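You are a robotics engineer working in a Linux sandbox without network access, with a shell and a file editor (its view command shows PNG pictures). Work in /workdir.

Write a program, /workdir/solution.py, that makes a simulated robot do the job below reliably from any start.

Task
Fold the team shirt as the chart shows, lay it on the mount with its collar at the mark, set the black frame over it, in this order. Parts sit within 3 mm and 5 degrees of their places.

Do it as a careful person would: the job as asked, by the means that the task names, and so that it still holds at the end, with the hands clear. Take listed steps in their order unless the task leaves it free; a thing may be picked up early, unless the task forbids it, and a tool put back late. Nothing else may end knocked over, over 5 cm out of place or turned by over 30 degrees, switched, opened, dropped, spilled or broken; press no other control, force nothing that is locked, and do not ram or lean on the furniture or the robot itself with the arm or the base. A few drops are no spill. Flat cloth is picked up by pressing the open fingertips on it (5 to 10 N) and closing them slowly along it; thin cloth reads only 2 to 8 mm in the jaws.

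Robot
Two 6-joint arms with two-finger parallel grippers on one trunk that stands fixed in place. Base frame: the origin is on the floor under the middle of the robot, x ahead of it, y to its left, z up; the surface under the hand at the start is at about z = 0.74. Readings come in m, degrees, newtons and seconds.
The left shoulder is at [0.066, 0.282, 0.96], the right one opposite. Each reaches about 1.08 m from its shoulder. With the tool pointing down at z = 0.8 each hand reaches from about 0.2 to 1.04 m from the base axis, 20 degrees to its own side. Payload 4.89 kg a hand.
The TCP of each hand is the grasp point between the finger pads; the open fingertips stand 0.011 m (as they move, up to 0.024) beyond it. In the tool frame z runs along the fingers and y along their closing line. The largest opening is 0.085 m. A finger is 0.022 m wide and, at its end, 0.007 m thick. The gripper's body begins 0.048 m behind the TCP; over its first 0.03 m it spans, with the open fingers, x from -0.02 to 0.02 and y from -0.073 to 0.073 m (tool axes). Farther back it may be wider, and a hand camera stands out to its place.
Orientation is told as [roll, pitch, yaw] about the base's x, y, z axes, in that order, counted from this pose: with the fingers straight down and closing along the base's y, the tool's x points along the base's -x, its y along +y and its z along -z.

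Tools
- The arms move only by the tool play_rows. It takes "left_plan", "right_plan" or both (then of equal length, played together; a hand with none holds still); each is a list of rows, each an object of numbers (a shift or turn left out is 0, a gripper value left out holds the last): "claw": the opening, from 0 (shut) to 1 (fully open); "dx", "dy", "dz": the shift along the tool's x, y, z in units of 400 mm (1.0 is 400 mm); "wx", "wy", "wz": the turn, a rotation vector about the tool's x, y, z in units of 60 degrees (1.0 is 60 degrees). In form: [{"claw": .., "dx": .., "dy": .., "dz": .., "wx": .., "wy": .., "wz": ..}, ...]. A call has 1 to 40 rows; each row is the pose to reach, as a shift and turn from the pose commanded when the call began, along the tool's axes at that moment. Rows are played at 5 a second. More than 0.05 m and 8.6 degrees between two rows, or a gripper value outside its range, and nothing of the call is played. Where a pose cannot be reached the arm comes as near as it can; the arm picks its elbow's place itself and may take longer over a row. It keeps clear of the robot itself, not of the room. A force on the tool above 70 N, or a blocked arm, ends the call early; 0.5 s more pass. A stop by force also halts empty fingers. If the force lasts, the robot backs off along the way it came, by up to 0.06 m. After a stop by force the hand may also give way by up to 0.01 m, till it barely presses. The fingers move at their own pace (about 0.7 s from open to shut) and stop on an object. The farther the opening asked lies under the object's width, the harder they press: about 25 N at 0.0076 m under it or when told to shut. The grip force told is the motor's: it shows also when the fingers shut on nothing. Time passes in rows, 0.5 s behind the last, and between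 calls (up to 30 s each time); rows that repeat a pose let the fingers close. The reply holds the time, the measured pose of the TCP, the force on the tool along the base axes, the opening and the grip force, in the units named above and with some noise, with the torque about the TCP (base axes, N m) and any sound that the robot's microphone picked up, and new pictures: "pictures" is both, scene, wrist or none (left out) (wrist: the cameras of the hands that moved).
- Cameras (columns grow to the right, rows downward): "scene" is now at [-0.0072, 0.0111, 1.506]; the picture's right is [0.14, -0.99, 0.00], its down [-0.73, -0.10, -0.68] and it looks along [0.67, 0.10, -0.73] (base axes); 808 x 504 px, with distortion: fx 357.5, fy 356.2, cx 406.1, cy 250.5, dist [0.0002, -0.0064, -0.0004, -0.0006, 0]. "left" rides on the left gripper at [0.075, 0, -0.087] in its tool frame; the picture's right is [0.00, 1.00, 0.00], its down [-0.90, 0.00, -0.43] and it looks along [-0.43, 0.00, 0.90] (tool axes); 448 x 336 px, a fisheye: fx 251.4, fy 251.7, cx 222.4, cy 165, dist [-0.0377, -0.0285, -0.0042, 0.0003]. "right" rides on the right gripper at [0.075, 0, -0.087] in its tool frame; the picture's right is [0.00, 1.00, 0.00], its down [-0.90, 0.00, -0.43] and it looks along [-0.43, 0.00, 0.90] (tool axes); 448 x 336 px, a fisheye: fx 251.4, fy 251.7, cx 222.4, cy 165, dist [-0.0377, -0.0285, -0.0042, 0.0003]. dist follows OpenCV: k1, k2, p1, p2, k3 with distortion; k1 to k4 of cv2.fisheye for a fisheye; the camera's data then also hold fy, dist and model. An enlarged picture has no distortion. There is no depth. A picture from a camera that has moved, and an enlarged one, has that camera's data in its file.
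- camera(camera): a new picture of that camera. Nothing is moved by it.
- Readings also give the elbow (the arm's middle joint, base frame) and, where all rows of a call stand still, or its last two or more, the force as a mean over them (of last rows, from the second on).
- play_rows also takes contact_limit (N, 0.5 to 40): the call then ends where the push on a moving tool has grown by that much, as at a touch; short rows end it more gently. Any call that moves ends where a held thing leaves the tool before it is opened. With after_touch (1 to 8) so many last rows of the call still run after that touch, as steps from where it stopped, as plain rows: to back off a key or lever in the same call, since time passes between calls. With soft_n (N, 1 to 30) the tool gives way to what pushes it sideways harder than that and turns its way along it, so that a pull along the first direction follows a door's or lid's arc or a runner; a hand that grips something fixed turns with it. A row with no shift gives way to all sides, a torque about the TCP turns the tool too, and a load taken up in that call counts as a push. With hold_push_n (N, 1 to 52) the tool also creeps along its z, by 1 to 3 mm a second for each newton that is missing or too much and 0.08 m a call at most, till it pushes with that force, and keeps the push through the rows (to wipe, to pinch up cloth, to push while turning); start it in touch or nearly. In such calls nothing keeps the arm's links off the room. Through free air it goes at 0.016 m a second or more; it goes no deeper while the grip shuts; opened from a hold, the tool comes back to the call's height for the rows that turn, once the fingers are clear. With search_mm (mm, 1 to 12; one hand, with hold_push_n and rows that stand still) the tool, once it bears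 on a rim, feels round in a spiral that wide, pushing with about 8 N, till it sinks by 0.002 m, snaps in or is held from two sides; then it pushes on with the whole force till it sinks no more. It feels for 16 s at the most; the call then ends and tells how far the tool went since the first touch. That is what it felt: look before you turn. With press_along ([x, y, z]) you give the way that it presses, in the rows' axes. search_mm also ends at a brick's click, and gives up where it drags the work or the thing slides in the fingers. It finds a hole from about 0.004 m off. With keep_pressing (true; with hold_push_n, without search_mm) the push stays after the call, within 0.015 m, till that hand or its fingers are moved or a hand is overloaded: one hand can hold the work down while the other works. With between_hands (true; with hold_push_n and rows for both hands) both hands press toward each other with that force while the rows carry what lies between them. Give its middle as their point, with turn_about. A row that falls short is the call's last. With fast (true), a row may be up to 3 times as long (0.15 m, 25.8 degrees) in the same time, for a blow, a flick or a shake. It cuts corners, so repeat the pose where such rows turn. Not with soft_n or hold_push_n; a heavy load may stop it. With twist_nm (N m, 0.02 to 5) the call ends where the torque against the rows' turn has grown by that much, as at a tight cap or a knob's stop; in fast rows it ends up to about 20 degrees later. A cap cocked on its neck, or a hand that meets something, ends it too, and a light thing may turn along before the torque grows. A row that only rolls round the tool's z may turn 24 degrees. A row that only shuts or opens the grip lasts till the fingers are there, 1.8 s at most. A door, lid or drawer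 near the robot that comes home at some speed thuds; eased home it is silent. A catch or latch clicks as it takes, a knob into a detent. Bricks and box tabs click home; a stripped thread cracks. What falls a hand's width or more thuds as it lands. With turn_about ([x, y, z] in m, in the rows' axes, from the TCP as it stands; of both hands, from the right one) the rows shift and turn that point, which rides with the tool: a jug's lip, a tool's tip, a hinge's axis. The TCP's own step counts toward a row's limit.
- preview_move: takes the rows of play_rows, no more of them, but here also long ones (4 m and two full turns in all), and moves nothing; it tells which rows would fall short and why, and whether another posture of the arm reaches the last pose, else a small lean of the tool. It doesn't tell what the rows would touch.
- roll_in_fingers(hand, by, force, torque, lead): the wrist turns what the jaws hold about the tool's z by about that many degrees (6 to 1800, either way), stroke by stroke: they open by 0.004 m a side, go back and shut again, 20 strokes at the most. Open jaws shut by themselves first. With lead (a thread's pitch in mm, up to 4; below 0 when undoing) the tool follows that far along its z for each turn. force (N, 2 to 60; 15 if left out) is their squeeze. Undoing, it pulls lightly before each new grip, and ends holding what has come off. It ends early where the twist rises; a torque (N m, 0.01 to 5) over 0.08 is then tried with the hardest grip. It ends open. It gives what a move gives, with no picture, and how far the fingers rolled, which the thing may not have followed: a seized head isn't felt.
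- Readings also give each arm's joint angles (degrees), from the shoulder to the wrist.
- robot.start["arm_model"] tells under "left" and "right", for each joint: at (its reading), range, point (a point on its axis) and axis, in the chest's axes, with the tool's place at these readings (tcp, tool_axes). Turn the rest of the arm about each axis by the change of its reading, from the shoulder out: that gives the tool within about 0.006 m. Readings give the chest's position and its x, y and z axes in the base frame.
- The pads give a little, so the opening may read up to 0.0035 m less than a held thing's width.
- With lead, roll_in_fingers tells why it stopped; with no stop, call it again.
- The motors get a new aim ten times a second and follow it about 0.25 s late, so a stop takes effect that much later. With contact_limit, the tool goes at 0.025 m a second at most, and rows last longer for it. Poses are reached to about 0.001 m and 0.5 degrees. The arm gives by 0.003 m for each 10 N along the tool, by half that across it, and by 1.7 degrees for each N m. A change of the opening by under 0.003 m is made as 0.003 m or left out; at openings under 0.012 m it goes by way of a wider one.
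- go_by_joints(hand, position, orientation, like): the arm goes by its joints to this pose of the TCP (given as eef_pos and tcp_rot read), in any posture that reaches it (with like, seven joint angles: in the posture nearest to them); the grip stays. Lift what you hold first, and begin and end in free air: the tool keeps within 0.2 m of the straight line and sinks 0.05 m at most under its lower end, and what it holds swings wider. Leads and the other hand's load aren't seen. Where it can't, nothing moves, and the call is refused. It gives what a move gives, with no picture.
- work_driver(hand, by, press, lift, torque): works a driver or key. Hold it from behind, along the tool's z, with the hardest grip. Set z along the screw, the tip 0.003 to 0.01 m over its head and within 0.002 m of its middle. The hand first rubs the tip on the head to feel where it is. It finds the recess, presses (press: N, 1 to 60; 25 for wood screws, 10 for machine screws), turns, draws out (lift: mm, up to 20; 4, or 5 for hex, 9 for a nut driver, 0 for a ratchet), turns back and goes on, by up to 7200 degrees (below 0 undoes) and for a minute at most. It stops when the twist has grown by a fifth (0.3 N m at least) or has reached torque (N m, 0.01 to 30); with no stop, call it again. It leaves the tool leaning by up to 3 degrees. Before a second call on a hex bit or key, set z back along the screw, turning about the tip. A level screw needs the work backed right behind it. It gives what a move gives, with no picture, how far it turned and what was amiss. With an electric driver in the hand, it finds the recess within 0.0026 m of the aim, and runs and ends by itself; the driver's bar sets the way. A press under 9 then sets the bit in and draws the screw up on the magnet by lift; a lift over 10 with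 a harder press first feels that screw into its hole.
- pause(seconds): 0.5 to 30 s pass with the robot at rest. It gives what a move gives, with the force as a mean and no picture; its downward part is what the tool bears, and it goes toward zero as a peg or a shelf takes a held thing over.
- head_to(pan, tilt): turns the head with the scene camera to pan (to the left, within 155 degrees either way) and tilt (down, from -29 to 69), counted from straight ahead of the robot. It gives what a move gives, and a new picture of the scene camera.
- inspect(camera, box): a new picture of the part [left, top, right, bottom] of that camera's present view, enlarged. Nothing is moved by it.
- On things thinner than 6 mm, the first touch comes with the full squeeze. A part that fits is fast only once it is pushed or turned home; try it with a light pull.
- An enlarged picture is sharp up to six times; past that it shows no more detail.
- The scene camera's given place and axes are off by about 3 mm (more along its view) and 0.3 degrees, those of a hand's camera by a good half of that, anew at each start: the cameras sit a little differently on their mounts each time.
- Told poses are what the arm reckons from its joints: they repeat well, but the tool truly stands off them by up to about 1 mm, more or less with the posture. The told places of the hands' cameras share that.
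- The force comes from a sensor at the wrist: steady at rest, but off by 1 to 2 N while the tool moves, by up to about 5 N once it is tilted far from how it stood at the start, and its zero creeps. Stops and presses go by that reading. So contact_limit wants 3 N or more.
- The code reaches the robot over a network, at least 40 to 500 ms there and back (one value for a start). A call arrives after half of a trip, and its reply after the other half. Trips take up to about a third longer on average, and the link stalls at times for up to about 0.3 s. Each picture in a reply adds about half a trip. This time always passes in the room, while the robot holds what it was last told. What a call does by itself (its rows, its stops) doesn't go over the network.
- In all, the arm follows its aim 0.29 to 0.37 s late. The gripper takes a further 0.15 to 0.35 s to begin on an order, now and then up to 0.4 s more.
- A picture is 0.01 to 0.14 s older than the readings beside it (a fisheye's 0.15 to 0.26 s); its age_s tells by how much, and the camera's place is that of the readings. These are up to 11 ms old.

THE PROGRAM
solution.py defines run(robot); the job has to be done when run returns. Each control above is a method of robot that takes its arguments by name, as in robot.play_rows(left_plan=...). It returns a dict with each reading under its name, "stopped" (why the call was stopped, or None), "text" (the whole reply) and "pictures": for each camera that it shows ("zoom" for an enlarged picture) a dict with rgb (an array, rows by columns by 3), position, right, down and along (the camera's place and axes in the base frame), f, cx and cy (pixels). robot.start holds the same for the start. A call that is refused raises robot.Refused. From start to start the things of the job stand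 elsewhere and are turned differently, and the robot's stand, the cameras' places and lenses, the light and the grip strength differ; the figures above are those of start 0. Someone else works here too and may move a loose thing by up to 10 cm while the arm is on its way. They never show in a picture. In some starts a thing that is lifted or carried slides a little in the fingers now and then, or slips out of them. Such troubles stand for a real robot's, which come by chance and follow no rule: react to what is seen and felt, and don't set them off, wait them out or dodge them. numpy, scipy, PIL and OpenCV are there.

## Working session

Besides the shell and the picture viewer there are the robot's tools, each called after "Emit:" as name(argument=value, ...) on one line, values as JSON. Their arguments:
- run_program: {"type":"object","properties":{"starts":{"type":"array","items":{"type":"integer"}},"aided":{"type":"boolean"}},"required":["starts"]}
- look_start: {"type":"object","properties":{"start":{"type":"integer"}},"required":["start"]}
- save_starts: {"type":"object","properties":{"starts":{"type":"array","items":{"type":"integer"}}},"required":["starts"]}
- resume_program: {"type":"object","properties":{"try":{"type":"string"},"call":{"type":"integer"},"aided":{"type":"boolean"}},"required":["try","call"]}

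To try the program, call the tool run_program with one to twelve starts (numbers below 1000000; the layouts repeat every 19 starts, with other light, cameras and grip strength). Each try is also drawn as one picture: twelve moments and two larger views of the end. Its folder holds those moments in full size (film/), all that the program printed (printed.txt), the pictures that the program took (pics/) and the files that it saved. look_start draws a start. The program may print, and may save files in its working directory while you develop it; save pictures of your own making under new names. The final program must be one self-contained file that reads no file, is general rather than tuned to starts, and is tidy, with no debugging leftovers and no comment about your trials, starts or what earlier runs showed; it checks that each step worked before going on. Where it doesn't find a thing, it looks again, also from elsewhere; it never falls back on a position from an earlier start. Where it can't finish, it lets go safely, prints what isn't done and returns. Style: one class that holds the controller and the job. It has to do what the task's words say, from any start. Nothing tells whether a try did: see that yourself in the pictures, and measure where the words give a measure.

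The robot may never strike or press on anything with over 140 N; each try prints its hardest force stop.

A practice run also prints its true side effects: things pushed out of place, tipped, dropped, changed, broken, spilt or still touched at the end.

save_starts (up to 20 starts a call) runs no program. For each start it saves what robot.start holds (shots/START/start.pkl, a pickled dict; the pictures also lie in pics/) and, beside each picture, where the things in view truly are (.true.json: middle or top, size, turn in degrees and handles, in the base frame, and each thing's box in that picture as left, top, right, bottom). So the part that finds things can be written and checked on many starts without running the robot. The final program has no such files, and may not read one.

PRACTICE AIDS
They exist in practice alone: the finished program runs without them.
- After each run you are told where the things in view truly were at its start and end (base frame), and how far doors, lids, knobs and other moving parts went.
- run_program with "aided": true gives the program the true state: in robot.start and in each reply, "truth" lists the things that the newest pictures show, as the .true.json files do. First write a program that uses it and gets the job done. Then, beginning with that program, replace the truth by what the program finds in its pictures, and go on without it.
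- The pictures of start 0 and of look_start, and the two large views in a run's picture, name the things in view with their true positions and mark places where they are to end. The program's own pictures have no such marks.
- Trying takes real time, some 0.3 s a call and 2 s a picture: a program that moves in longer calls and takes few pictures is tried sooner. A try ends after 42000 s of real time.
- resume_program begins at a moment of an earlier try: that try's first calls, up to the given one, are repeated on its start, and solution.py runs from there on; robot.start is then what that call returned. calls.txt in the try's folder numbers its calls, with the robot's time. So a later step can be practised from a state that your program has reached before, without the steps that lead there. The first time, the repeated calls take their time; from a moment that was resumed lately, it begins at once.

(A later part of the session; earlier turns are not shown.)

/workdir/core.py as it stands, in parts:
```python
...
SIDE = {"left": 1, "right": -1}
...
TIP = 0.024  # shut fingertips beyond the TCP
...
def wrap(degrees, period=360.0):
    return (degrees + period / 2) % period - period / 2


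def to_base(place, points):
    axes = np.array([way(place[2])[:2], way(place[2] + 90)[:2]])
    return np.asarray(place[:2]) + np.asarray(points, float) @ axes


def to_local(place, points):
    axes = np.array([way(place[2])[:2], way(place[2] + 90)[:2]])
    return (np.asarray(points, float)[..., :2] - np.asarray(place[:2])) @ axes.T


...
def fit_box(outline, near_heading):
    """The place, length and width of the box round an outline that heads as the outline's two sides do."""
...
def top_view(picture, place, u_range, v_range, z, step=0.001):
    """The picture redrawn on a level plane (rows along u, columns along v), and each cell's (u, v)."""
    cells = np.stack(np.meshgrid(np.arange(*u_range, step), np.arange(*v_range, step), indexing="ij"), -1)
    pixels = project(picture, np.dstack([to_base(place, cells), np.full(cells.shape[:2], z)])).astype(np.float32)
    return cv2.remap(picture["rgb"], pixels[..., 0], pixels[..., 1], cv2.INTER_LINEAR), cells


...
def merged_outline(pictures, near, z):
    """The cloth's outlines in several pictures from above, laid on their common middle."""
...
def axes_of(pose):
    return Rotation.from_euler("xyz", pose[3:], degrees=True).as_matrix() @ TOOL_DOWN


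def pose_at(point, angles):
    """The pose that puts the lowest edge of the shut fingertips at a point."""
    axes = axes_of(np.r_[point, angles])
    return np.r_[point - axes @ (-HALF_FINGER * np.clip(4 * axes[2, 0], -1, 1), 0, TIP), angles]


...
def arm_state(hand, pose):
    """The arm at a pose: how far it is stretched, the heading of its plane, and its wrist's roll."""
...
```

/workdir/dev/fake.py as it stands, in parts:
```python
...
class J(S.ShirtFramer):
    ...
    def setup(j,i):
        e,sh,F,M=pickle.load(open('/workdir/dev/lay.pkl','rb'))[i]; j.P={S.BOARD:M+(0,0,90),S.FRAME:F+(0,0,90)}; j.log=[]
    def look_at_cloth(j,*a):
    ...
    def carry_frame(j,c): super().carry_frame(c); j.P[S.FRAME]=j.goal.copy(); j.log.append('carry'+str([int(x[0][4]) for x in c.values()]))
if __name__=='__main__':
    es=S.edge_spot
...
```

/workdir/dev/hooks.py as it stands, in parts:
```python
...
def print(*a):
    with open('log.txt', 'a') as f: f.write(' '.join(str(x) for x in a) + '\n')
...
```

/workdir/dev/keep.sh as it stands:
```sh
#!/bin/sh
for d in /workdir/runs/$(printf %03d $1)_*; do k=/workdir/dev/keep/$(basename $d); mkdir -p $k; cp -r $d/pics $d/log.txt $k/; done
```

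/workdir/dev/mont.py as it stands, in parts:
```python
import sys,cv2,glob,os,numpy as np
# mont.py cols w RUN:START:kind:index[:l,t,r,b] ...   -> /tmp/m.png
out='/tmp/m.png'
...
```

```bash
cd /workdir && dev/keep.sh 15; for d in dev/keep/015_*; do echo "== $d L$(( ${d##*start} % 19 ))"; grep -e variant -e PACKET -e LAID -e Trying -e 'No hold' -e Stopped -e Error -e 'meet the' $d/log.txt | cut -c1-190; done; python3 dev/sv.py 15 6 strip,packet,laid:0,laid:1,laid:2,laid:3 346 2>&1 | tail -1
```

```text
== dev/keep/015_start346 L4
variant {1: 0, -1: 0} 0
PACKET [-0.0043  0.0052] 2.106481083509827 [0.2342 0.2067]
   LAID [-0.0105  0.0048] [0.1003 0.0143] 0.79
PACKET [-0.0054  0.0045] 1.1642875360801996 [0.2309 0.2029]
   LAID [-0.0104  0.0045] [0.1002 0.012 ] 0.792
PACKET [-0.0007  0.0008] 0.9937237049951895 [0.2328 0.2037]
   LAID [-0.0068  0.0014] [0.1054 0.0056] 0.786
== dev/keep/015_start353 L11
variant {1: 0, -1: 0} 0
Trying again: the hands missed the frame's walls.
No hold on the cloth: the cloth's edge is not where it was seen.
No hold on the cloth: the cloth's edge is not where it was seen.
PACKET [0.0005 0.0042] -0.3180958918416117 [0.2352 0.2239]
   LAID [-0.0113 -0.0004] [0.1082 0.0003] 0.787
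Trying again: the field lies out of reach.
PACKET [0.0007 0.0041] -0.24194790133475141 [0.2362 0.2244]
   LAID [-0.0111 -0.0004] [0.1084 0.0002] 0.787
Trying again: the field lies out of reach.
PACKET [0.0008 0.0044] -0.25039569240300974 [0.2362 0.2242]
   LAID [-0.0113 -0.0005] [0.1082 0.0001] 0.787
Trying again: the field lies out of reach.
PACKET [0.001  0.0047] -0.6882208930446989 [0.2359 0.2241]
   LAID [-0.0112 -0.0004] [0.1083 0.0002] 0.787
Trying again: the field lies out of reach.
Stopped because the field lies out of reach. Not done: square it on the field; set the frame over it; leave the mount in its place.
== dev/keep/015_start363 L2
variant {1: 0, -1: 4} 1
PACKET [-0.0112 -0.0053] 0.38651364485018647 [0.219  0.1949]
   LAID [-0.0186 -0.0057] [ 0.0863 -0.0146] 0.791
PACKET [-0.0003 -0.0006] 0.6997926729174413 [0.2198 0.1933]
   LAID [-0.0083 -0.001 ] [ 0.0996 -0.0101] 0.788
PACKET [-0.0005  0.0003] 1.290572090674537 [0.221  0.1909]
   LAID [-0.0085 -0.0011] [ 0.0984 -0.0092] 0.789
== dev/keep/015_start376 L15
variant {1: 0, -1: 4} 1
#81 play_rows travel<slide<fold_hem t=174.4 wall=1362 ODD ['left hand out of reach,approached as far as the arm can:row 16 (row 16: the arm would meet the other arm; short by 0.041 m and 0.0
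Trying again: an arm did not get to its place.
#90 play_rows travel<slide<fold_hem t=199.6 wall=1392 ODD ['left hand out of reach,approached as far as the arm can:row 16 (row 16: the arm would meet the other arm; short by 0.043 m and 0.0
Trying again: an arm did not get to its place.
#99 play_rows travel<slide<fold_hem t=226.1 wall=1421 ODD ['left hand out of reach,approached as far as the arm can:row 16 (row 16: the arm would meet the other arm; short by 0.048 m and 0.0
Trying again: an arm did not get to its place.
#108 play_rows travel<slide<fold_hem t=252.0 wall=1453 ODD ['left hand out of reach,approached as far as the arm can:row 16 (row 16: the arm would meet the other arm; short by 0.043 m and 0.
Trying again: an arm did not get to its place.
#117 play_rows travel<slide<fold_hem t=278.5 wall=1484 ODD ['left hand out of reach,approached as far as the arm can:row 16 (row 16: the arm would meet the other arm; short by 0.047 m and 0.
Trying again: an arm did not get to its place.
Stopped because an arm did not get to its place. Not done: fold the hem up; turn the shirt over onto the mount; square it on the field; set the frame over it; leave the mount in its place.
== dev/keep/015_start386 L6
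variant {1: 2, -1: 7} 0
PACKET [-0.      0.0001] 1.4060720608310593 [0.2327 0.2015]
   LAID [-0.0106  0.002 ] [0.1009 0.0117] 0.789
PACKET [ 0.0002 -0.0004] 1.921411551000971 [0.2324 0.1971]
   LAID [-0.0106  0.0018] [0.102  0.0115] 0.79
PACKET [-0.0006 -0.0019] 0.5655528493204294 [0.2342 0.1971]
   LAID [-0.0106  0.0017] [0.1029 0.0084] 0.787
== dev/keep/015_start389 L9
variant {1: 2, -1: 7} 0
PACKET [0.0074 0.0075] 4.3050218792679145 [0.2408 0.2224]
   LAID [-0.0072  0.0138] [0.1084 0.0612] 0.789
PACKET [0.0072 0.0059] 1.3434746531024995 [0.2413 0.2113]
   LAID [-0.0072  0.012 ] [0.1096 0.0554] 0.79
PACKET [0.0024 0.0006] 1.4716943715886983 [0.2399 0.216 ]
   LAID [-0.0126  0.0069] [0.1053 0.0484] 0.784
== dev/keep/015_start409 L10
variant {1: 0, -1: 0} 1
PACKET [-0.0039 -0.002 ] -1.6372278176781414 [0.2255 0.193 ]
   LAID [-0.0131 -0.0014] [0.1008 0.0004] 0.788
PACKET [-0.0007 -0.0006] 0.27777114805328296 [0.2268 0.196 ]
   LAID [-0.01    0.0003] [0.1036 0.0071] 0.784
PACKET [-0.0011 -0.001 ] -0.005332748147728772 [0.2262 0.193 ]
   LAID [-0.0101 -0.0006] [0.1036 0.0072] 0.784
== dev/keep/015_start415 L16
variant {1: 0, -1: 0} 1
PACKET [-0.0027  0.0026] 0.5573365585321652 [0.2276 0.194 ]
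   LAID [-0.0138  0.0003] [0.1022 0.0023] 0.793
PACKET [-0.0008  0.001 ] -0.5112659879370325 [0.2277 0.1947]
   LAID [-0.0118 -0.0007] [ 0.1053 -0.0007] 0.787
PACKET [-0.0002  0.0013] -0.06357667422185243 [0.2287 0.193 ]
   LAID [-0.0117 -0.0006] [ 0.1054 -0.0006] 0.787
== dev/keep/015_start429 L11
variant {1: 0, -1: 4} 0
#84 play_rows travel<pinch<take t=197.1 wall=792 ODD ['left hand out of reach,approached as far as the arm can:row 5 (row 5: the arm would meet the other arm; short by 0.007 m and 3.0 degree
No hold on the cloth: an arm did not get to its place.
#89 play_rows travel<pinch<take t=220.6 wall=1154 ODD ['left hand out of reach,approached as far as the arm can:row 5 (row 5: the arm would meet the other arm; short by 0.005 m and 2.0 degre
No hold on the cloth: an arm did not get to its place.
#128 play_rows slide<fold_hem<attempt t=324.7 wall=1884 ODD ['left hand out of reach,approached as far as the arm can:row 3 (row 3: the arm would meet the other arm; short by 0.008 m and 0.0
PACKET [-0.0046  0.0042] 3.707913673552224 [0.229  0.2092]
   LAID [-0.0116  0.0027] [ 0.0999 -0.0062] 0.789
Trying again: the field lies out of reach.
PACKET [-0.0045  0.0043] 3.6519281184661274 [0.2292 0.2092]
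   LAID [-0.0116  0.0027] [ 0.0998 -0.0062] 0.789
Trying again: the field lies out of reach.
PACKET [-0.0044  0.004 ] 3.678026690053673 [0.229  0.2084]
   LAID [-0.0116  0.0027] [ 0.0998 -0.0061] 0.789
Trying again: the field lies out of reach.
PACKET [-0.0044  0.004 ] 3.730192245975008 [0.229  0.2084]
   LAID [-0.0117  0.0027] [ 0.0998 -0.0061] 0.789
Trying again: the field lies out of reach.
Stopped because the field lies out of reach. Not done: square it on the field; set the frame over it; leave the mount in its place.
== dev/keep/015_start435 L17
variant {1: 0, -1: 4} 0
PACKET [0.0004 0.0028] 0.3190822362899297 [0.2313 0.1981]
   LAID [-0.0093  0.0022] [0.1042 0.0024] 0.789
PACKET [0.0003 0.0035] 0.7377100473413334 [0.2307 0.1964]
   LAID [-0.0095  0.0023] [0.104  0.0026] 0.79
PACKET [-0.0001  0.002 ] 0.024383726567650754 [0.2312 0.1956]
   LAID [-0.0094  0.0011] [0.1053 0.0005] 0.786
== dev/keep/015_start438 L1
variant {1: 2, -1: 7} 1
PACKET [-0.0044  0.003 ] 1.871232059808691 [0.2332 0.1989]
   LAID [-0.0158 -0.0016] [ 0.0963 -0.0209] 0.792
PACKET [-0.0025  0.0006] 0.7668125840835627 [0.2326 0.1991]
   LAID [-0.0128 -0.0033] [ 0.0996 -0.0257] 0.786
PACKET [-0.0025  0.0005] 1.2048393091766023 [0.2333 0.196 ]
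   LAID [-0.0127 -0.0033] [ 0.0996 -0.0246] 0.786
== dev/keep/015_start449 L12
variant {1: 2, -1: 7} 1
PACKET [0.0013 0.002 ] -0.6725275663788284 [0.2297 0.1994]
   LAID [-0.0127  0.0022] [ 0.1053 -0.0023] 0.79
PACKET [ 0.0005 -0.0008] -0.015901374152803793 [0.2319 0.1976]
   LAID [-0.0138  0.0002] [ 0.1043 -0.0022] 0.788
PACKET [ 0.0011 -0.0003] 0.46672370833795274 [0.2318 0.1939]
   LAID [-0.0138  0.0003] [ 0.1053 -0.0023] 0.788
IndexError: list index out of range
```

```bash
cd /workdir && cat > dev/sv.py <<'E'
# sv.py RUN cols kind[:k],... [starts] -> rectified wrist views (kinds strip, packet, laid) to /tmp/m.png
import sys,glob,re; sys.path[:0]=['/workdir','/workdir/dev']
from core import *
import vis
def nums(l): return np.array([float(x) for x in re.findall(r'-?\d+\.\d*(?:e[-+]?\d+)?',l)])
def surveys(d):
    out={}; pics=[]; mount=[]
    for l in open(d+'/log.txt'):
        m=re.match(r'#(\d+) play_rows grip<overhead<(\w+)',l)
        if m: pics=pics[-1:]+[int(m[1])]; by=m[2]
        if 'BOX mount fish' in l: mount.append(nums(l)[:3])
        if 'FIT' in l and len(pics)==2:
            f=nums(l); kind='strip' if f[3]>.3 else 'packet'
            if mount and np.linalg.norm(np.mean(mount[-2:],0)[:2]-f[:2])<.1:
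                kind='laid' if by!='survey' else 'x'; f[:3]=np.mean(mount[-2:],0)
            elif by!='survey': kind='x'
            out.setdefault(kind,[]).append((pics,f)); pics=[]
    return out
def files(d,n):
    calls=[int(m[1]) for l in open(d+'/log.txt') for m in [re.match(r'#(\d+) (head_to|inspect|camera|play_rows grip<overhead|play_rows grip<pinch)',l)] if m]
    ks=sorted({f.split('/')[-1][:3] for f in glob.glob(d+'/pics/*.png')})[1:]
    return sorted(glob.glob(f'{d}/pics/{ks[calls.index(n)]}_*.png'))
def load(d,n): return vis.load(files(d,n)[0])
if __name__=='__main__':
    ims=[]; cols=int(sys.argv[2])
    for d in sorted(glob.glob(f'/workdir/dev/keep/{int(sys.argv[1]):03d}_*')):
        st=d.split('start')[1]
        if sys.argv[4:] and st not in sys.argv[4:]: continue
        S=surveys(d)
        for kind in sys.argv[3].split(','):
            kind,k=(kind+':-1').split(':')[:2]
            v=np.zeros((320,300,3),np.uint8)
            if kind in S and int(k)<len(S[kind]):
                pics,f=S[kind][int(k)]; sc=1.6 if kind=='strip' else 1
                v=top_view(load(d,pics[0]),f[:3],(-.16*sc,.16*sc),(-.15*sc,.15*sc),.768 if kind=='laid' else .75,.001*sc)[0][:320,:300][::-1,::-1,::-1].copy()
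                a,b=int(90/sc),int((225 if sc>1 else 110)/sc); cv2.rectangle(v,(150-a,160-b),(150+a,160+b),(255,128,0),1)
            cv2.putText(v,st+' '+kind,(3,13),0,.5,(0,0,0),1); ims.append(v)
    while len(ims)%cols: ims.append(ims[0]*0)
    cv2.imwrite('/tmp/m.png',np.vstack([np.hstack(ims[i:i+cols]) for i in range(0,len(ims),cols)]))
E
python3 dev/sv.py 15 6 strip,packet,laid:0 346 353 363 386 389 409 415 429 435 438
```

```text
(no output)
```

View /tmp/m.png

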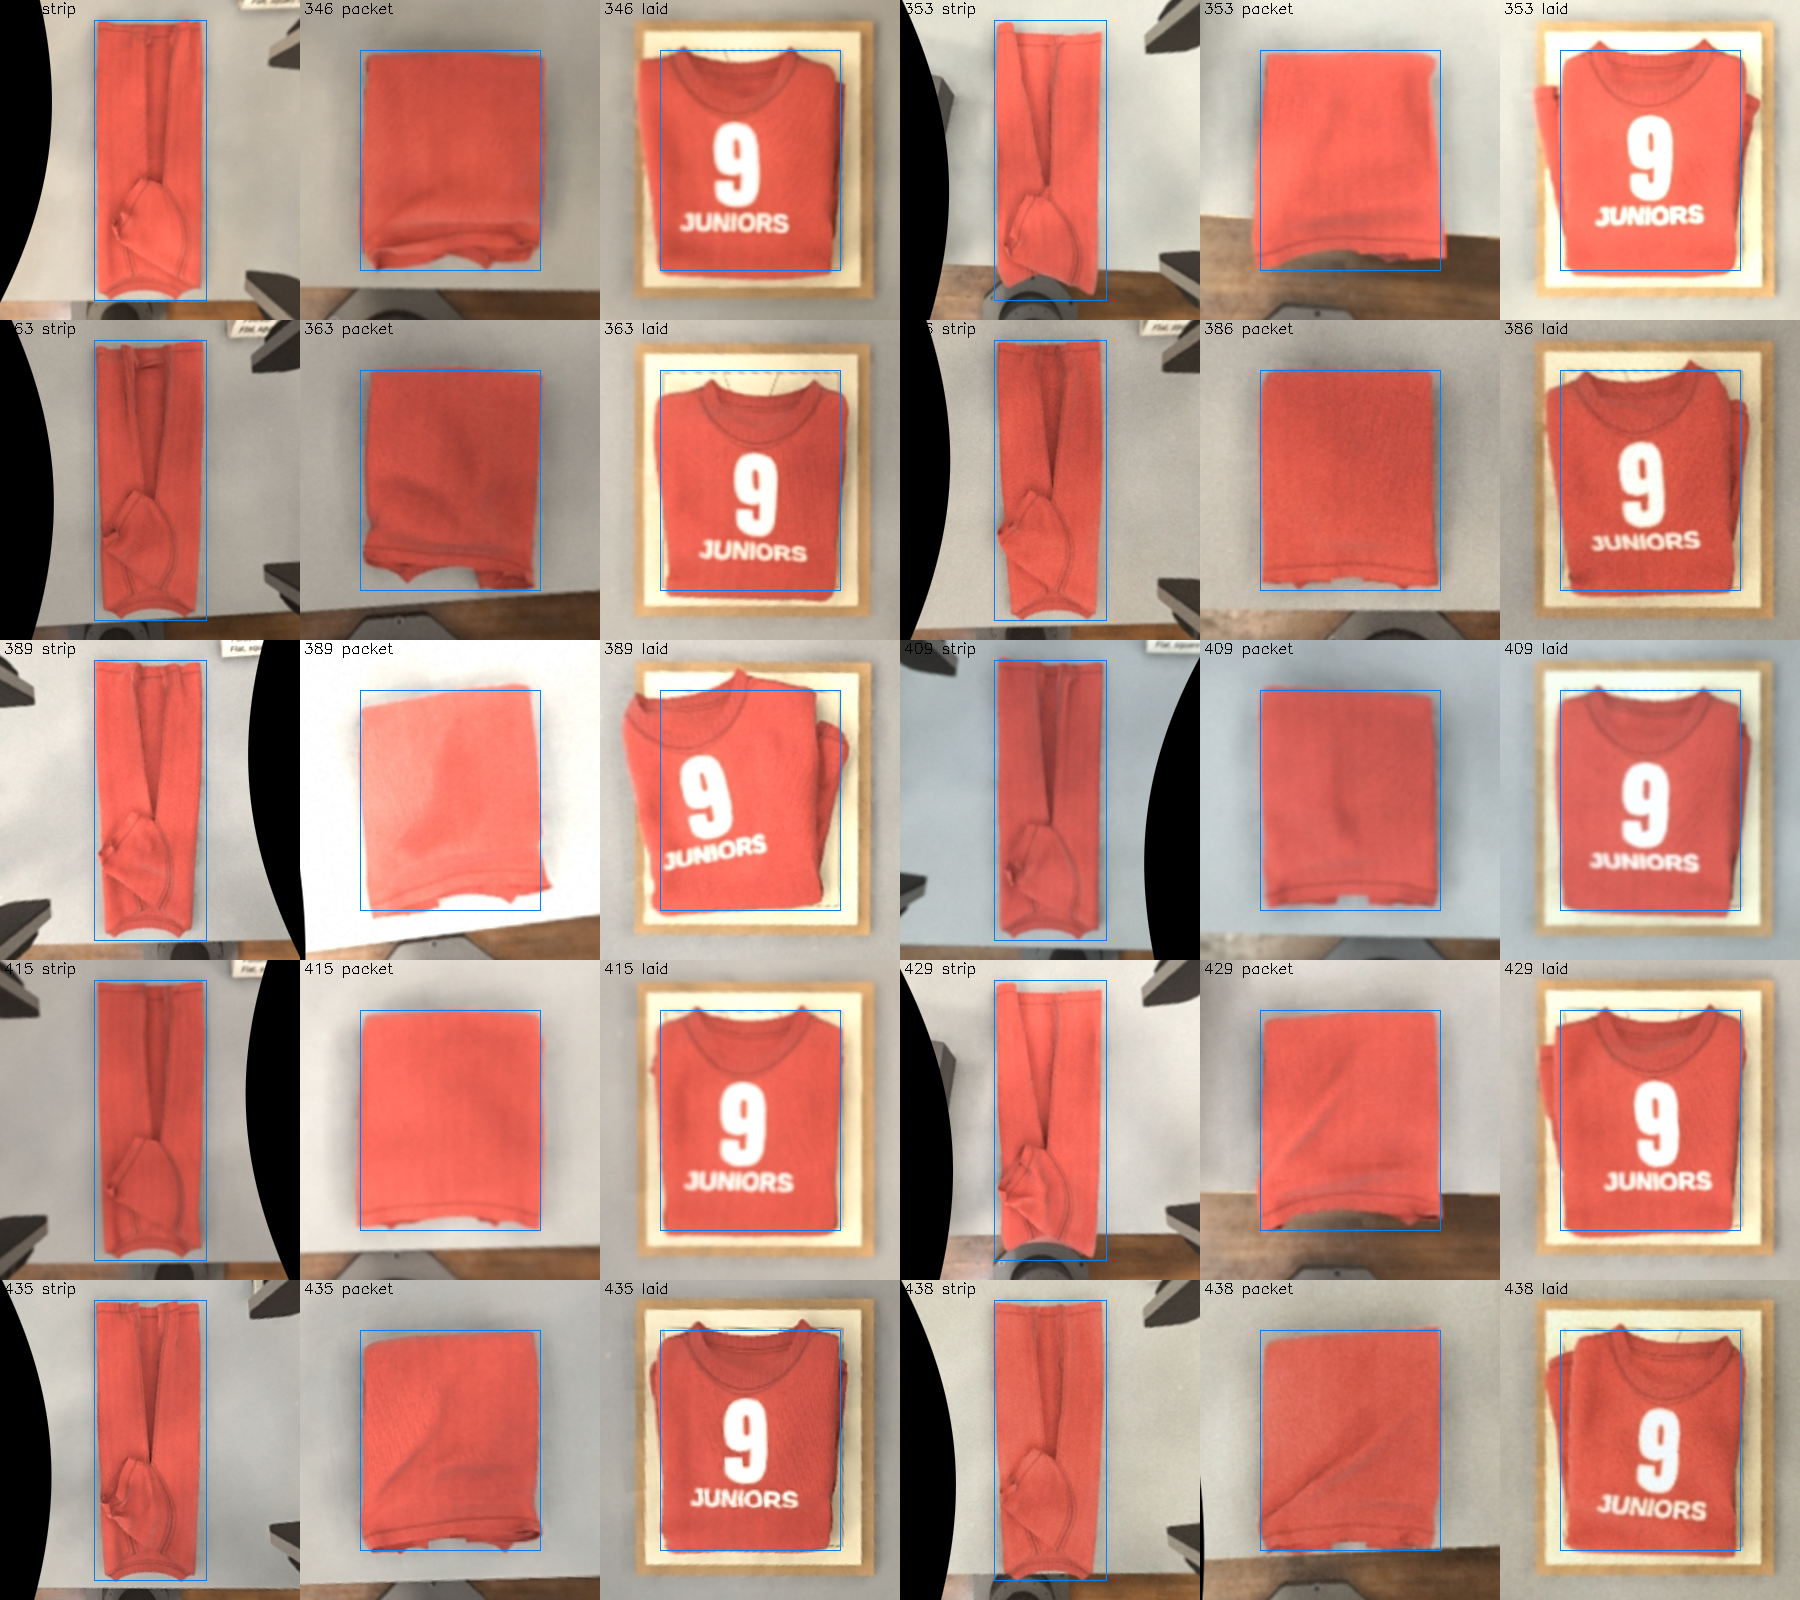

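```bash
cd /workdir && cat > /tmp/sk.py <<'E'
import sys,glob,re; sys.path[:0]=['/workdir','/workdir/dev']
from core import *
import sv
np.set_printoptions(precision=1,suppress=True)
def hands(l):
    return {m[1]:(np.array(eval(m[2])+eval(m[3])),float(m[4])) for m in re.finditer(r'\| ([lr]) (\[.*?\]) r(\[.*?\]) F\[.*?\] w([\d.]+)',l)}
def tip(p): return p[:3]+axes_of(p)@(0,0,TIP)
for d in sorted(sum((glob.glob(f'dev/keep/{int(r):03d}_*') for r in sys.argv[1:]),[])):
    S=sv.surveys(d)
    if 'packet' not in S: continue
    def out(kind,h):
        pics,f=S[kind][-1]; return merged_outline([sv.load(d,p) for p in pics],f[:2],.74+h)
    so=out('strip',.008); st,ss=fit_box(so,0); po=out('packet',.012); l=to_local(st,po)
    nose=[l[np.abs(l[:,1]-v)<.008,0].max() for v in (.06,-.06)]
    L=open(d+'/log.txt').read().split('\n'); k=max(i for i,x in enumerate(L) if 'carry<fold_hem' in x)
    A={};P={}
    for x in L[k-5:k]:
        if 'press_and_shut' in x: A.update(hands(x))
        if 'grip<pinch' in x: P.update(hands(x))
    B=hands(L[k])
    a=np.array([to_local(st,tip(A[h][0])) for h in 'lr']); b=np.array([to_local(st,tip(B[h][0])) for h in 'lr']); p=np.array([to_local(st,tip(P[h][0])) for h in 'lr'])
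    c=(a+b)[:,0]/2
    k=max(i for i,x in enumerate(L) if 'carry<turn_onto' in x); W=hands(L[k])
    neck=[sv.nums(x)[3] for x in L if 'LAID' in x][:1]
    print(d[-3:],'L%2d'%(int(d[-3:])%19),'lean',[int(A[h][0][4]) for h in 'lr'],'slant',int(wrap(A['l'][0][5]+90-st[2])),'shift',((a-p)[:,0]+.011)*1000,'hand crease l-r %.1f'%((c[0]-c[1])*1000),'nose l-r %.1f'%((nose[0]-nose[1])*1000),'nose-crease',(nose-c)*1000,'dv',(b-a)[:,1]*1000,'w',[B[h][1] for h in 'lr'],[W[h][1] for h in 'lr'],neck)
E
python3 /tmp/sk.py 14 15
```

```text
231 L 3 lean [0, 0] slant 0 shift [15.3  1.1] hand crease l-r 0.0 nose l-r 4.2 nose-crease [-10.3 -14.4] dv [ 2.3 -0.9] w [0.0032, 0.0032] [0.0055, 0.006] []
240 L12 lean [-19, -24] slant 15 shift [ 9.5 11.9] hand crease l-r -1.0 nose l-r -6.4 nose-crease [-11.8  -6.5] dv [10.8 -9.8] w [0.002, 0.002] [0.0048, 0.0053] []
252 L 5 lean [-8, -28] slant 0 shift [15.7 16.2] hand crease l-r -3.2 nose l-r 0.5 nose-crease [-12.6 -16.3] dv [  2.9 -12.7] w [0.0029, 0.0029] [0.0035, 0.0051] []
262 L15 lean [-20, -28] slant 15 shift [ 5.7 10.3] hand crease l-r -8.9 nose l-r -6.5 nose-crease [-6.6 -9.1] dv [  6.8 -14.1] w [0.0027, 0.003] [0.0072, 0.0046] []
273 L 7 lean [0, -32] slant 0 shift [ 7.4 10.5] hand crease l-r 3.2 nose l-r 1.5 nose-crease [-12.5 -10.8] dv [ 2.5 -7.8] w [0.002, 0.0027] [0.004, 0.0055] []
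284 L18 lean [-32, -4] slant 0 shift [ 9.9 12.4] hand crease l-r 0.4 nose l-r -1.4 nose-crease [-14.  -12.2] dv [ 5.8 -6.4] w [0.0032, 0.0039] [0.0064, 0.0053] []
285 L 0 lean [-11, 0] slant 0 shift [17.5  2.6] hand crease l-r 0.8 nose l-r -10.7 nose-crease [-20.7  -9.1] dv [14.9  1.2] w [0.0032, 0.0032] [0.0056, 0.0036] []
293 L 8 lean [0, -32] slant 15 shift [3.1 9.1] hand crease l-r -2.7 nose l-r -0.8 nose-crease [-10.9 -12.8] dv [ 3.7 -8.1] w [0.0024, 0.0027] [0.0056, 0.0048] []
305 L 1 lean [-32, 0] slant 22 shift [14.5 11.7] hand crease l-r 3.6 nose l-r 1.3 nose-crease [-14.  -11.8] dv [ 4.7 -1.9] w [0.0026, 0.0029] [0.0061, 0.0032] []
317 L13 lean [-8, 0] slant 0 shift [ 6.9 -2. ] hand crease l-r 0.4 nose l-r -4.5 nose-crease [-16. -11.] dv [ 6.6 -1.8] w [0.0024, 0.0031] [0.0067, 0.0055] []
337 L14 lean [-4, -28] slant 14 shift [17.1 12.5] hand crease l-r 0.3 nose l-r 0.9 nose-crease [-12.  -12.6] dv [ 5.6 -7.2] w [0.0028, 0.0019] [0.0056, 0.0056] []
346 L 4 lean [0, -32] slant 14 shift [-2.  10.5] hand crease l-r -3.6 nose l-r -0.8 nose-crease [ -9.8 -12.6] dv [ 0.7 -9.3] w [0.0031, 0.0025] [0.0068, 0.0068] [np.float64(0.0143)]
353 L11 lean [-32, -16] slant 14 shift [2.  4.2] hand crease l-r -4.7 nose l-r -4.8 nose-crease [-8.9 -8.7] dv [  9.2 -10.1] w [0.0025, 0.0025] [0.005, 0.0061] [np.float64(0.0003)]
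363 L 2 lean [-32, 0] slant 7 shift [10.3 10.2] hand crease l-r 4.5 nose l-r 4.2 nose-crease [-11.7 -11.4] dv [8.2 0.7] w [0.0023, 0.0032] [0.0055, 0.0055] [np.float64(-0.0146)]
386 L 6 lean [0, -8] slant 0 shift [-0.3  6.9] hand crease l-r 5.8 nose l-r -3.5 nose-crease [-18.   -8.6] dv [ 1.1 -7.4] w [0.0027, 0.0033] [0.006, 0.0051] [np.float64(0.0117)]
389 L 9 lean [-24, -4] slant 8 shift [ 8.8 12.6] hand crease l-r 1.1 nose l-r -5.2 nose-crease [-14.9  -8.7] dv [11.9 -2.8] w [0.0022, 0.003] [0.0052, 0.0044] [np.float64(0.0612)]
409 L10 lean [0, -28] slant 0 shift [ 0.4 17.6] hand crease l-r -3.0 nose l-r 6.6 nose-crease [-10.  -19.6] dv [-0.8 -8.6] w [0.0029, 0.0029] [0.0036, 0.0056] [np.float64(0.0004)]
415 L16 lean [-24, 0] slant 0 shift [14.3  6.8] hand crease l-r 1.7 nose l-r 0.1 nose-crease [-13.9 -12.3] dv [11.6  0.1] w [0.0024, 0.0032] [0.0052, 0.006] [np.float64(0.0023)]
429 L11 lean [-31, -20] slant 22 shift [8.2 6.4] hand crease l-r -2.6 nose l-r -7.5 nose-crease [-19.8 -14.9] dv [ 9.9 -9.4] w [0.0019, 0.0024] [0.0053, 0.006] [np.float64(-0.0062)]
435 L17 lean [-24, -8] slant 8 shift [6.7 9.1] hand crease l-r -1.3 nose l-r -3.8 nose-crease [-11.2  -8.7] dv [10.9 -5.1] w [0.0025, 0.0022] [0.005, 0.005] [np.float64(0.0024)]
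438 L 1 lean [-28, 0] slant 22 shift [4.4 4.6] hand crease l-r -0.9 nose l-r -3.5 nose-crease [-16.9 -14.3] dv [10.  -0.3] w [0.0023, 0.0044] [0.006, 0.0069] [np.float64(-0.0209)]
449 L12 lean [-32, -28] slant 8 shift [8.8 6.6] hand crease l-r -1.0 nose l-r -5.7 nose-crease [-21.7 -16.9] dv [  9.8 -10.7] w [0.0025, 0.0025] [0.0044, 0.0061] [np.float64(-0.0023)]
```

```bash
cd /workdir && for d in dev/keep/014_start262 dev/keep/015_start376 dev/keep/015_start353 dev/keep/015_start438 dev/keep/015_start449 dev/keep/015_start346; do echo "== $d"; grep -v park $d/log.txt | sed -n '/spread_sleeves/,/overhead<survey/p' | grep -e press_and_shut -e 'carry<' | cut -d'|' -f2,3 | sed 's/F\[[^]]*\]//g; s/ g[0-9.]*//g' ; grep 'travel<slide<fold' $d/log.txt | head -1 | grep -o '| l.*' ; done; grep -B6 -A3 'missed the frame' dev/keep/015_start353/log.txt | cut -c1-220; grep THING dev/keep/015_start353/log.txt | head -5
python3 - <<'E'
import sys; sys.path[:0]=['/workdir','/workdir/dev']
from core import *
import sv
d='dev/keep/015_start389'; pics,f=sv.surveys(d)['packet'][-1]
for p in pics:
    v=top_view(sv.load(d,p),f[:3],(-.09,.091),(-.08,.081),.75,.04)[0]; print(v[2].tolist(),v[3].tolist())
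E
```

```text
== dev/keep/014_start262
 r [0.6,0.327,0.7664] r[0.0,-3.9,18.0]  w0.003
 r [0.6085,0.2142,0.8239] r[0.3,-2.4,7.6]  w0.003
 l [0.9238,0.2757,0.7662] r[-0.4,0.0,5.2]  w0.0027
 l [0.9363,0.1511,0.7741] r[0.1,-3.8,5.3]  w0.0023 | r [0.6257,0.0242,0.7798] r[0.1,0.1,-7.9]  w0.003
 l [0.6498,-0.1405,0.7659] r[0.1,0.0,-5.9]  w0.0027
 l [0.6348,-0.0451,0.8291] r[0.0,0.1,5.1]  w0.0027
 r [0.9605,-0.0199,0.768] r[-0.3,-20.5,7.4]  w0.0019
 l [0.6155,0.1159,0.7877] r[0.1,0.1,20.1]  w0.0027 | r [0.9436,0.0612,0.7766] r[0.2,-31.9,7.1]  w0.0019
| l [0.865,0.1039,0.7791] r[0.2,-3.6,6.6] F[0.2,-0.2,0.1] w0.0806 g0.1 | r [0.6482,0.0778,0.7832] r[-0.1,0.1,7.0] F[-0.5,-0.1,0.4] w0.0806 g0.2
== dev/keep/015_start376
 r [0.6085,0.3385,0.7666] r[-0.2,-8.0,17.4]  w0.0029
 r [0.6164,0.2255,0.8257] r[0.7,-4.6,7.0]  w0.0029
 l [0.9265,0.2786,0.7663] r[-0.3,-0.3,4.7]  w0.0025
 l [0.9313,0.1562,0.7732] r[0.4,0.3,4.7]  w0.0025 | r [0.6306,0.0334,0.7803] r[0.0,0.0,-8.2]  w0.0029
 l [0.6475,-0.1352,0.766] r[0.0,-0.4,-6.9]  w0.0025
 l [0.6422,-0.0285,0.8286] r[-0.3,0.2,0.3]  w0.0025
 r [0.9603,-0.0105,0.7674] r[0.2,-20.1,6.1]  w0.0015
 l [0.6366,0.1527,0.7887] r[0.4,0.0,11.1]  w0.0025 | r [0.9467,0.0694,0.7762] r[0.1,-31.9,6.0]  w0.0015
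| l [0.8401,0.1383,0.9002] r[0.3,-3.9,4.2] F[-0.2,-0.4,-0.7] w0.0808 g0.1 | r [0.6468,0.0919,0.8899] r[0.1,0.2,4.8] F[0.2,0.0,1.3] w0.0804 g0.0
== dev/keep/015_start353
 r [0.6535,0.1269,0.7659] r[0.0,-0.3,8.3]  w0.0025
 r [0.6444,0.0179,0.8249] r[0.4,0.1,-1.9]  w0.0025
 r [0.6297,-0.1693,0.7794] r[-0.1,0.3,-17.3]  w0.0025
 l [0.6129,-0.3403,0.7673] r[0.0,-11.8,-16.0]  w0.0029
 l [0.6149,-0.2382,0.8278] r[-0.4,-7.0,-5.0]  w0.0029
 r [0.929,-0.2839,0.766] r[0.1,-0.2,-2.9]  w0.004
 l [0.6223,-0.0661,0.789] r[0.2,-0.1,10.3]  w0.0029 | r [0.9351,-0.1647,0.7754] r[0.1,-3.9,-3.0]  w0.0036
| l [0.647,-0.1184,0.7822] r[0.0,0.1,-3.6] F[1.0,-0.8,0.5] w0.0803 g0.0 | r [0.8726,-0.13,0.7827] r[0.3,-4.1,-3.5] F[-1.1,-0.1,-0.2] w0.0799 g0.0
== dev/keep/015_start438
 r [0.6311,0.1746,0.7665] r[0.1,-0.2,8.1]  w0.0037
 r [0.6255,0.0657,0.8249] r[0.1,0.2,-0.9]  w0.0037
 l [0.9425,0.0601,0.7657] r[-0.4,-12.3,-4.9]  w0.0028
 l [0.927,-0.0482,0.7753] r[0.3,-23.7,-5.2]  w0.0028 | r [0.6159,-0.1192,0.7795] r[-0.1,-0.1,-13.9]  w0.0037
 l [0.5925,-0.2947,0.7651] r[0.2,-0.2,-16.3]  w0.0023
 l [0.6104,-0.1847,0.8282] r[0.1,0.0,-11.4]  w0.0023
 r [0.9195,-0.2325,0.7666] r[0.2,-0.5,-3.1]  w0.0028
 l [0.6452,0.0013,0.7872] r[-0.3,0.0,-4.3]  w0.0023 | r [0.9264,-0.1256,0.7734] r[-0.2,-3.4,-3.8]  w0.0028
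== dev/keep/015_start449
 r [0.6319,0.2267,0.7662] r[-0.1,0.0,13.4]  w0.0029
 r [0.6359,0.1141,0.825] r[0.1,0.0,4.4]  w0.0029
 l [0.9506,0.1472,0.7676] r[-0.3,-8.2,0.7]  w0.0029
 l [0.9497,0.0296,0.7765] r[0.4,-19.7,0.5]  w0.0029 | r [0.6443,-0.076,0.7778] r[0.0,0.3,-8.6]  w0.0029
 l [0.6398,-0.2408,0.7666] r[0.1,-0.1,-10.4]  w0.0029
 l [0.6473,-0.1324,0.8286] r[-0.3,0.4,-5.4]  w0.0029
 r [0.96,-0.1446,0.7669] r[0.2,-8.4,2.6]  w0.0025
 l [0.6623,0.052,0.7881] r[0.1,-0.3,1.6]  w0.0029 | r [0.9539,-0.0506,0.7752] r[-0.3,-19.9,2.8]  w0.0025
== dev/keep/015_start346
 r [0.5782,0.3149,0.766] r[0.1,-0.4,18.5]  w0.0028
 r [0.5882,0.2037,0.8257] r[0.1,0.2,8.1]  w0.0028
 l [0.9007,0.261,0.7655] r[-0.3,-0.2,5.7]  w0.004
 l [0.9119,0.139,0.7743] r[0.3,0.3,5.7]  w0.0031 | r [0.6081,0.012,0.7798] r[-0.1,0.1,-7.2]  w0.0028
 l [0.6317,-0.1543,0.7656] r[0.2,-0.3,-6.7]  w0.0028
 l [0.6182,-0.0563,0.8278] r[-0.2,0.1,4.5]  w0.0028
 r [0.9404,-0.0251,0.7678] r[0.1,-16.3,6.8]  w0.0025
 l [0.6006,0.1099,0.7873] r[0.0,0.2,19.4]  w0.0028 | r [0.926,0.0474,0.7758] r[-0.2,-23.8,6.3]  w0.0025
#15 play_rows travel<clasp<drag_frame t=31.4 wall=40 | l [0.7822,0.4228,0.8771] r[-0.1,0.3,-15.7] F[-0.1,0.2,0.1] w0.0454 g0.0
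#16 play_rows clasp<drag_frame<find_room t=33.8 wall=44 STOP stopped in row 4 (left hand): the force on the tool changed by as much as was asked; the commanded pose now lies on the row's line,as far along as th ODD ['sto
#17 play_rows clasp<drag_frame<find_room t=34.8 wall=45 | l [0.7825,0.4217,0.8461] r[0.5,0.0,-15.7] F[0.2,0.1,0.0] w0.0454 g0.1
#18 play_rows grip<clasp<drag_frame t=36.5 wall=47 | l [0.7825,0.4217,0.8461] r[0.5,0.0,-15.7] F[0.2,0.0,0.2] w0.0 g27.1
#19 play_rows grip<unclasp<clasp t=38.3 wall=49 | l [0.7825,0.4217,0.8461] r[0.5,0.0,-15.7] F[0.3,0.3,0.1] w0.0446 g0.2
#20 play_rows unclasp<clasp<drag_frame t=39.4 wall=51 | l [0.7824,0.4216,0.8958] r[0.5,0.0,-15.7] F[0.2,0.0,0.6] w0.0446 g0.1
Trying again: the hands missed the frame's walls.
#21 play_rows travel<park<views t=42.6 wall=55 | l [0.4005,0.5612,1.0594] r[-0.4,-0.2,-0.1] F[0.5,0.1,-0.4] w0.0446 g0.0 | r [0.4,-0.5596,1.0604] r[0.0,0.0,0.0] F[-0.2,0.2,-0.1] w0.0853 g0.1
#22 head_to views<look_at_cloth<find_room t=43.7 wall=57
   THING ['frame',[0.854,0.254,0.78],164.0,0]
   THING ['frame',[0.825,0.264,0.78],164.0,0]
   THING ['frame',[0.854,0.254,0.78],164.0,0]
   THING ['frame',[0.794,0.333,0.78],164.0,0]
   THING ['mount',[0.737,-0.62,0.748],-96.0,0]
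   THING ['chart',[1.088,-0.611,0.873],-98.0,0]
[[255, 124, 107], [254, 129, 114], [255, 125, 110], [255, 159, 141], [255, 176, 160]] [[255, 134, 118], [255, 130, 115], [254, 119, 104], [255, 161, 140], [255, 176, 159]]
[[193, 100, 91], [231, 95, 84], [220, 90, 78], [249, 106, 91], [254, 125, 108]] [[140, 129, 123], [233, 98, 84], [215, 88, 76], [255, 115, 99], [254, 116, 100]]
```

```bash
cd /workdir && for d in dev/keep/014_start231 dev/keep/015_start409 dev/keep/015_start386; do grep -B7 'carry<fold_hem' $d/log.txt | grep -v park | sed 's/F\[[^]]*\]//g; s/ g[0-9.]*//g' | cut -c1-200; done; grep -l preview dev/*.py; grep -h -m2 -i preview runs/00[3-6]*/log.txt runs/00[3-6]*/printed.txt 2>/dev/null | head -3 | cut -c1-400
```

```text
#80 play_rowsrip<overhead<survey t=176.8 wall=2303 | r [0.6878,-0.0067,1.0285] r[-0.1,-0.1,-89.8]  w0.0851
   FIT [ 0.6785 -0.0064 -3.2178] [0.4468 0.1711]
#82 play_rows travel<pinch<take t=189.2 wall=2322 | l [0.8893,0.0569,0.819] r[-0.1,0.2,-93.3]  w0.0281 | r [0.8942,-0.087,0.8175] r[0.2,-0.2,86.7]  w0.0281
#83 play_rowsrip<pinch<take t=190.4 wall=2326 | l [0.8894,0.057,0.8192] r[0.0,0.1,-93.3]  w0.0281 | r [0.8942,-0.087,0.8173] r[0.2,-0.2,86.7]  w0.0281
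#84 play_rows pinch<take<fold_hem t=192.0 wall=2340 | l [0.8934,0.051,0.7767] r[0.0,0.1,-93.3]  w0.0281 | r [0.8841,-0.0871,0.7763] r[0.2,-0.2,86.7]  w0.0281
#85 play_rowsrip<press_and_shut<pinch t=194.7 wall=2437 | l [0.8933,0.0505,0.768] r[0.1,0.1,-93.3]  w0.0032 | r [0.8842,-0.087,0.7673] r[0.1,0.3,86.7]  w0.0032
#86 play_rows carry<fold_hem<attempt t=198.7 wall=2596 | l [0.5044,0.0736,0.782] r[0.1,0.1,-93.3]  w0.0032 | r [0.4986,-0.0675,0.7823] r[-0.1,-0.3,87.2]  w0.0032
   FIT [0.7054 0.0532 7.8962] [0.4492 0.1676]
#82 play_rows travel<pinch<take t=182.5 wall=1224 | l [0.9171,0.1498,0.8195] r[0.0,-0.2,-82.2]  w0.0281 | r [0.914,0.0081,0.8209] r[0.0,-28.0,90.3]  w0.0276
#83 play_rowsrip<pinch<take t=183.6 wall=1227 | l [0.917,0.1501,0.819] r[0.0,-0.2,-82.2]  w0.0281 | r [0.9139,0.0081,0.8209] r[-0.1,-28.0,90.3]  w0.0276
#84 play_rows pinch<take<fold_hem t=185.0 wall=1231 | l [0.9063,0.1488,0.7762] r[0.1,0.3,-82.2]  w0.0281 | r [0.9198,0.0081,0.7791] r[-0.1,-28.0,89.8]  w0.0276
#85 play_rowsrip<press_and_shut<pinch t=187.6 wall=1262 | l [0.9065,0.1487,0.769] r[0.1,0.2,-82.2]  w0.0029
#86 play_rowsrip<press_and_shut<pinch t=194.5 wall=1371 | r [0.9205,0.0081,0.7693] r[0.0,-28.3,89.9]  w0.0032
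#87 play_rows carry<fold_hem<attempt t=198.4 wall=1421 | l [0.5156,0.0937,0.7836] r[0.1,0.2,-82.2]  w0.0029 | r [0.5443,-0.0414,0.7834] r[-0.2,0.0,89.7]  w0.0029
#80 play_rowsrip<overhead<survey t=167.3 wall=1185 | r [0.7002,0.0267,1.0284] r[0.0,0.1,90.2]  w0.0852
   FIT [0.6884 0.0268 1.2089] [0.4497 0.1716]
#82 play_rows travel<pinch<take t=177.9 wall=1197 | l [0.9089,0.0989,0.8225] r[0.2,-0.1,-89.0]  w0.0285 | r [0.9026,-0.0421,0.8213] r[-0.2,-7.9,90.9]  w0.0285
#83 play_rowsrip<pinch<take t=179.7 wall=1200 | l [0.9086,0.0989,0.8211] r[0.1,-0.1,-89.0]  w0.0285 | r [0.9024,-0.0419,0.82] r[-0.2,-7.9,90.9]  w0.0285
#84 play_rows pinch<take<fold_hem t=180.9 wall=1204 | l [0.8976,0.0998,0.7766] r[0.1,-0.1,-88.5]  w0.0285 | r [0.8978,-0.0358,0.777] r[0.3,-8.0,91.3]  w0.0285
#85 play_rowsrip<press_and_shut<pinch t=183.4 wall=1240 | l [0.8973,0.0993,0.769] r[0.0,-0.1,-88.5]  w0.0027 | r [0.8983,-0.0352,0.7678] r[0.1,-8.0,91.3]  w0.0033
#86 play_rows carry<fold_hem<attempt t=187.1 wall=1300 | l [0.5148,0.0924,0.7832] r[0.1,-0.1,-88.5]  w0.0027 | r [0.5079,-0.0474,0.7827] r[-0.1,0.0,91.3]  w0.0033
```

```bash
cd /workdir && grep 'BOX mount' dev/keep/015_start353/log.txt | tail -2; python3 - <<'E'
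import sys; sys.path[:0]=['/workdir','/workdir/dev']
from core import *
m=np.array([.735,-.332,-6])
for hand,side in SIDE.items():
    for v in (.14,.085):
        for p in (0,-16,-32):
            print(hand,v,p,np.round(arm_state(hand,pose_at(np.r_[to_base(m,(.06,side*v)),.756],(0,p,-6-side*90))),3))
E
```

```text
   BOX mount fisheye [ 0.7355 -0.3301 -5.5838] 0.93
   BOX mount fisheye [ 0.7349 -0.3332 -5.6009] 0.91
left 0.14 0 [  0.865 -31.637 -64.363]
left 0.14 -16 [  0.831 -28.162 -67.036]
left 0.14 -32 [  0.798 -24.1   -68.923]
left 0.085 0 [  0.897 -34.505 -61.495]
left 0.085 -16 [  0.86  -31.22  -63.896]
left 0.085 -32 [  0.825 -27.364 -65.238]
right 0.14 0 [  0.613 -15.257  99.257]
right 0.14 -16 [  0.614 -20.214 104.762]
right 0.14 -32 [  0.623 -25.5   112.664]
right 0.085 0 [  0.616 -10.861  94.861]
right 0.085 -16 [  0.613 -15.874 100.263]
right 0.085 -32 [  0.615 -21.295 107.873]
```

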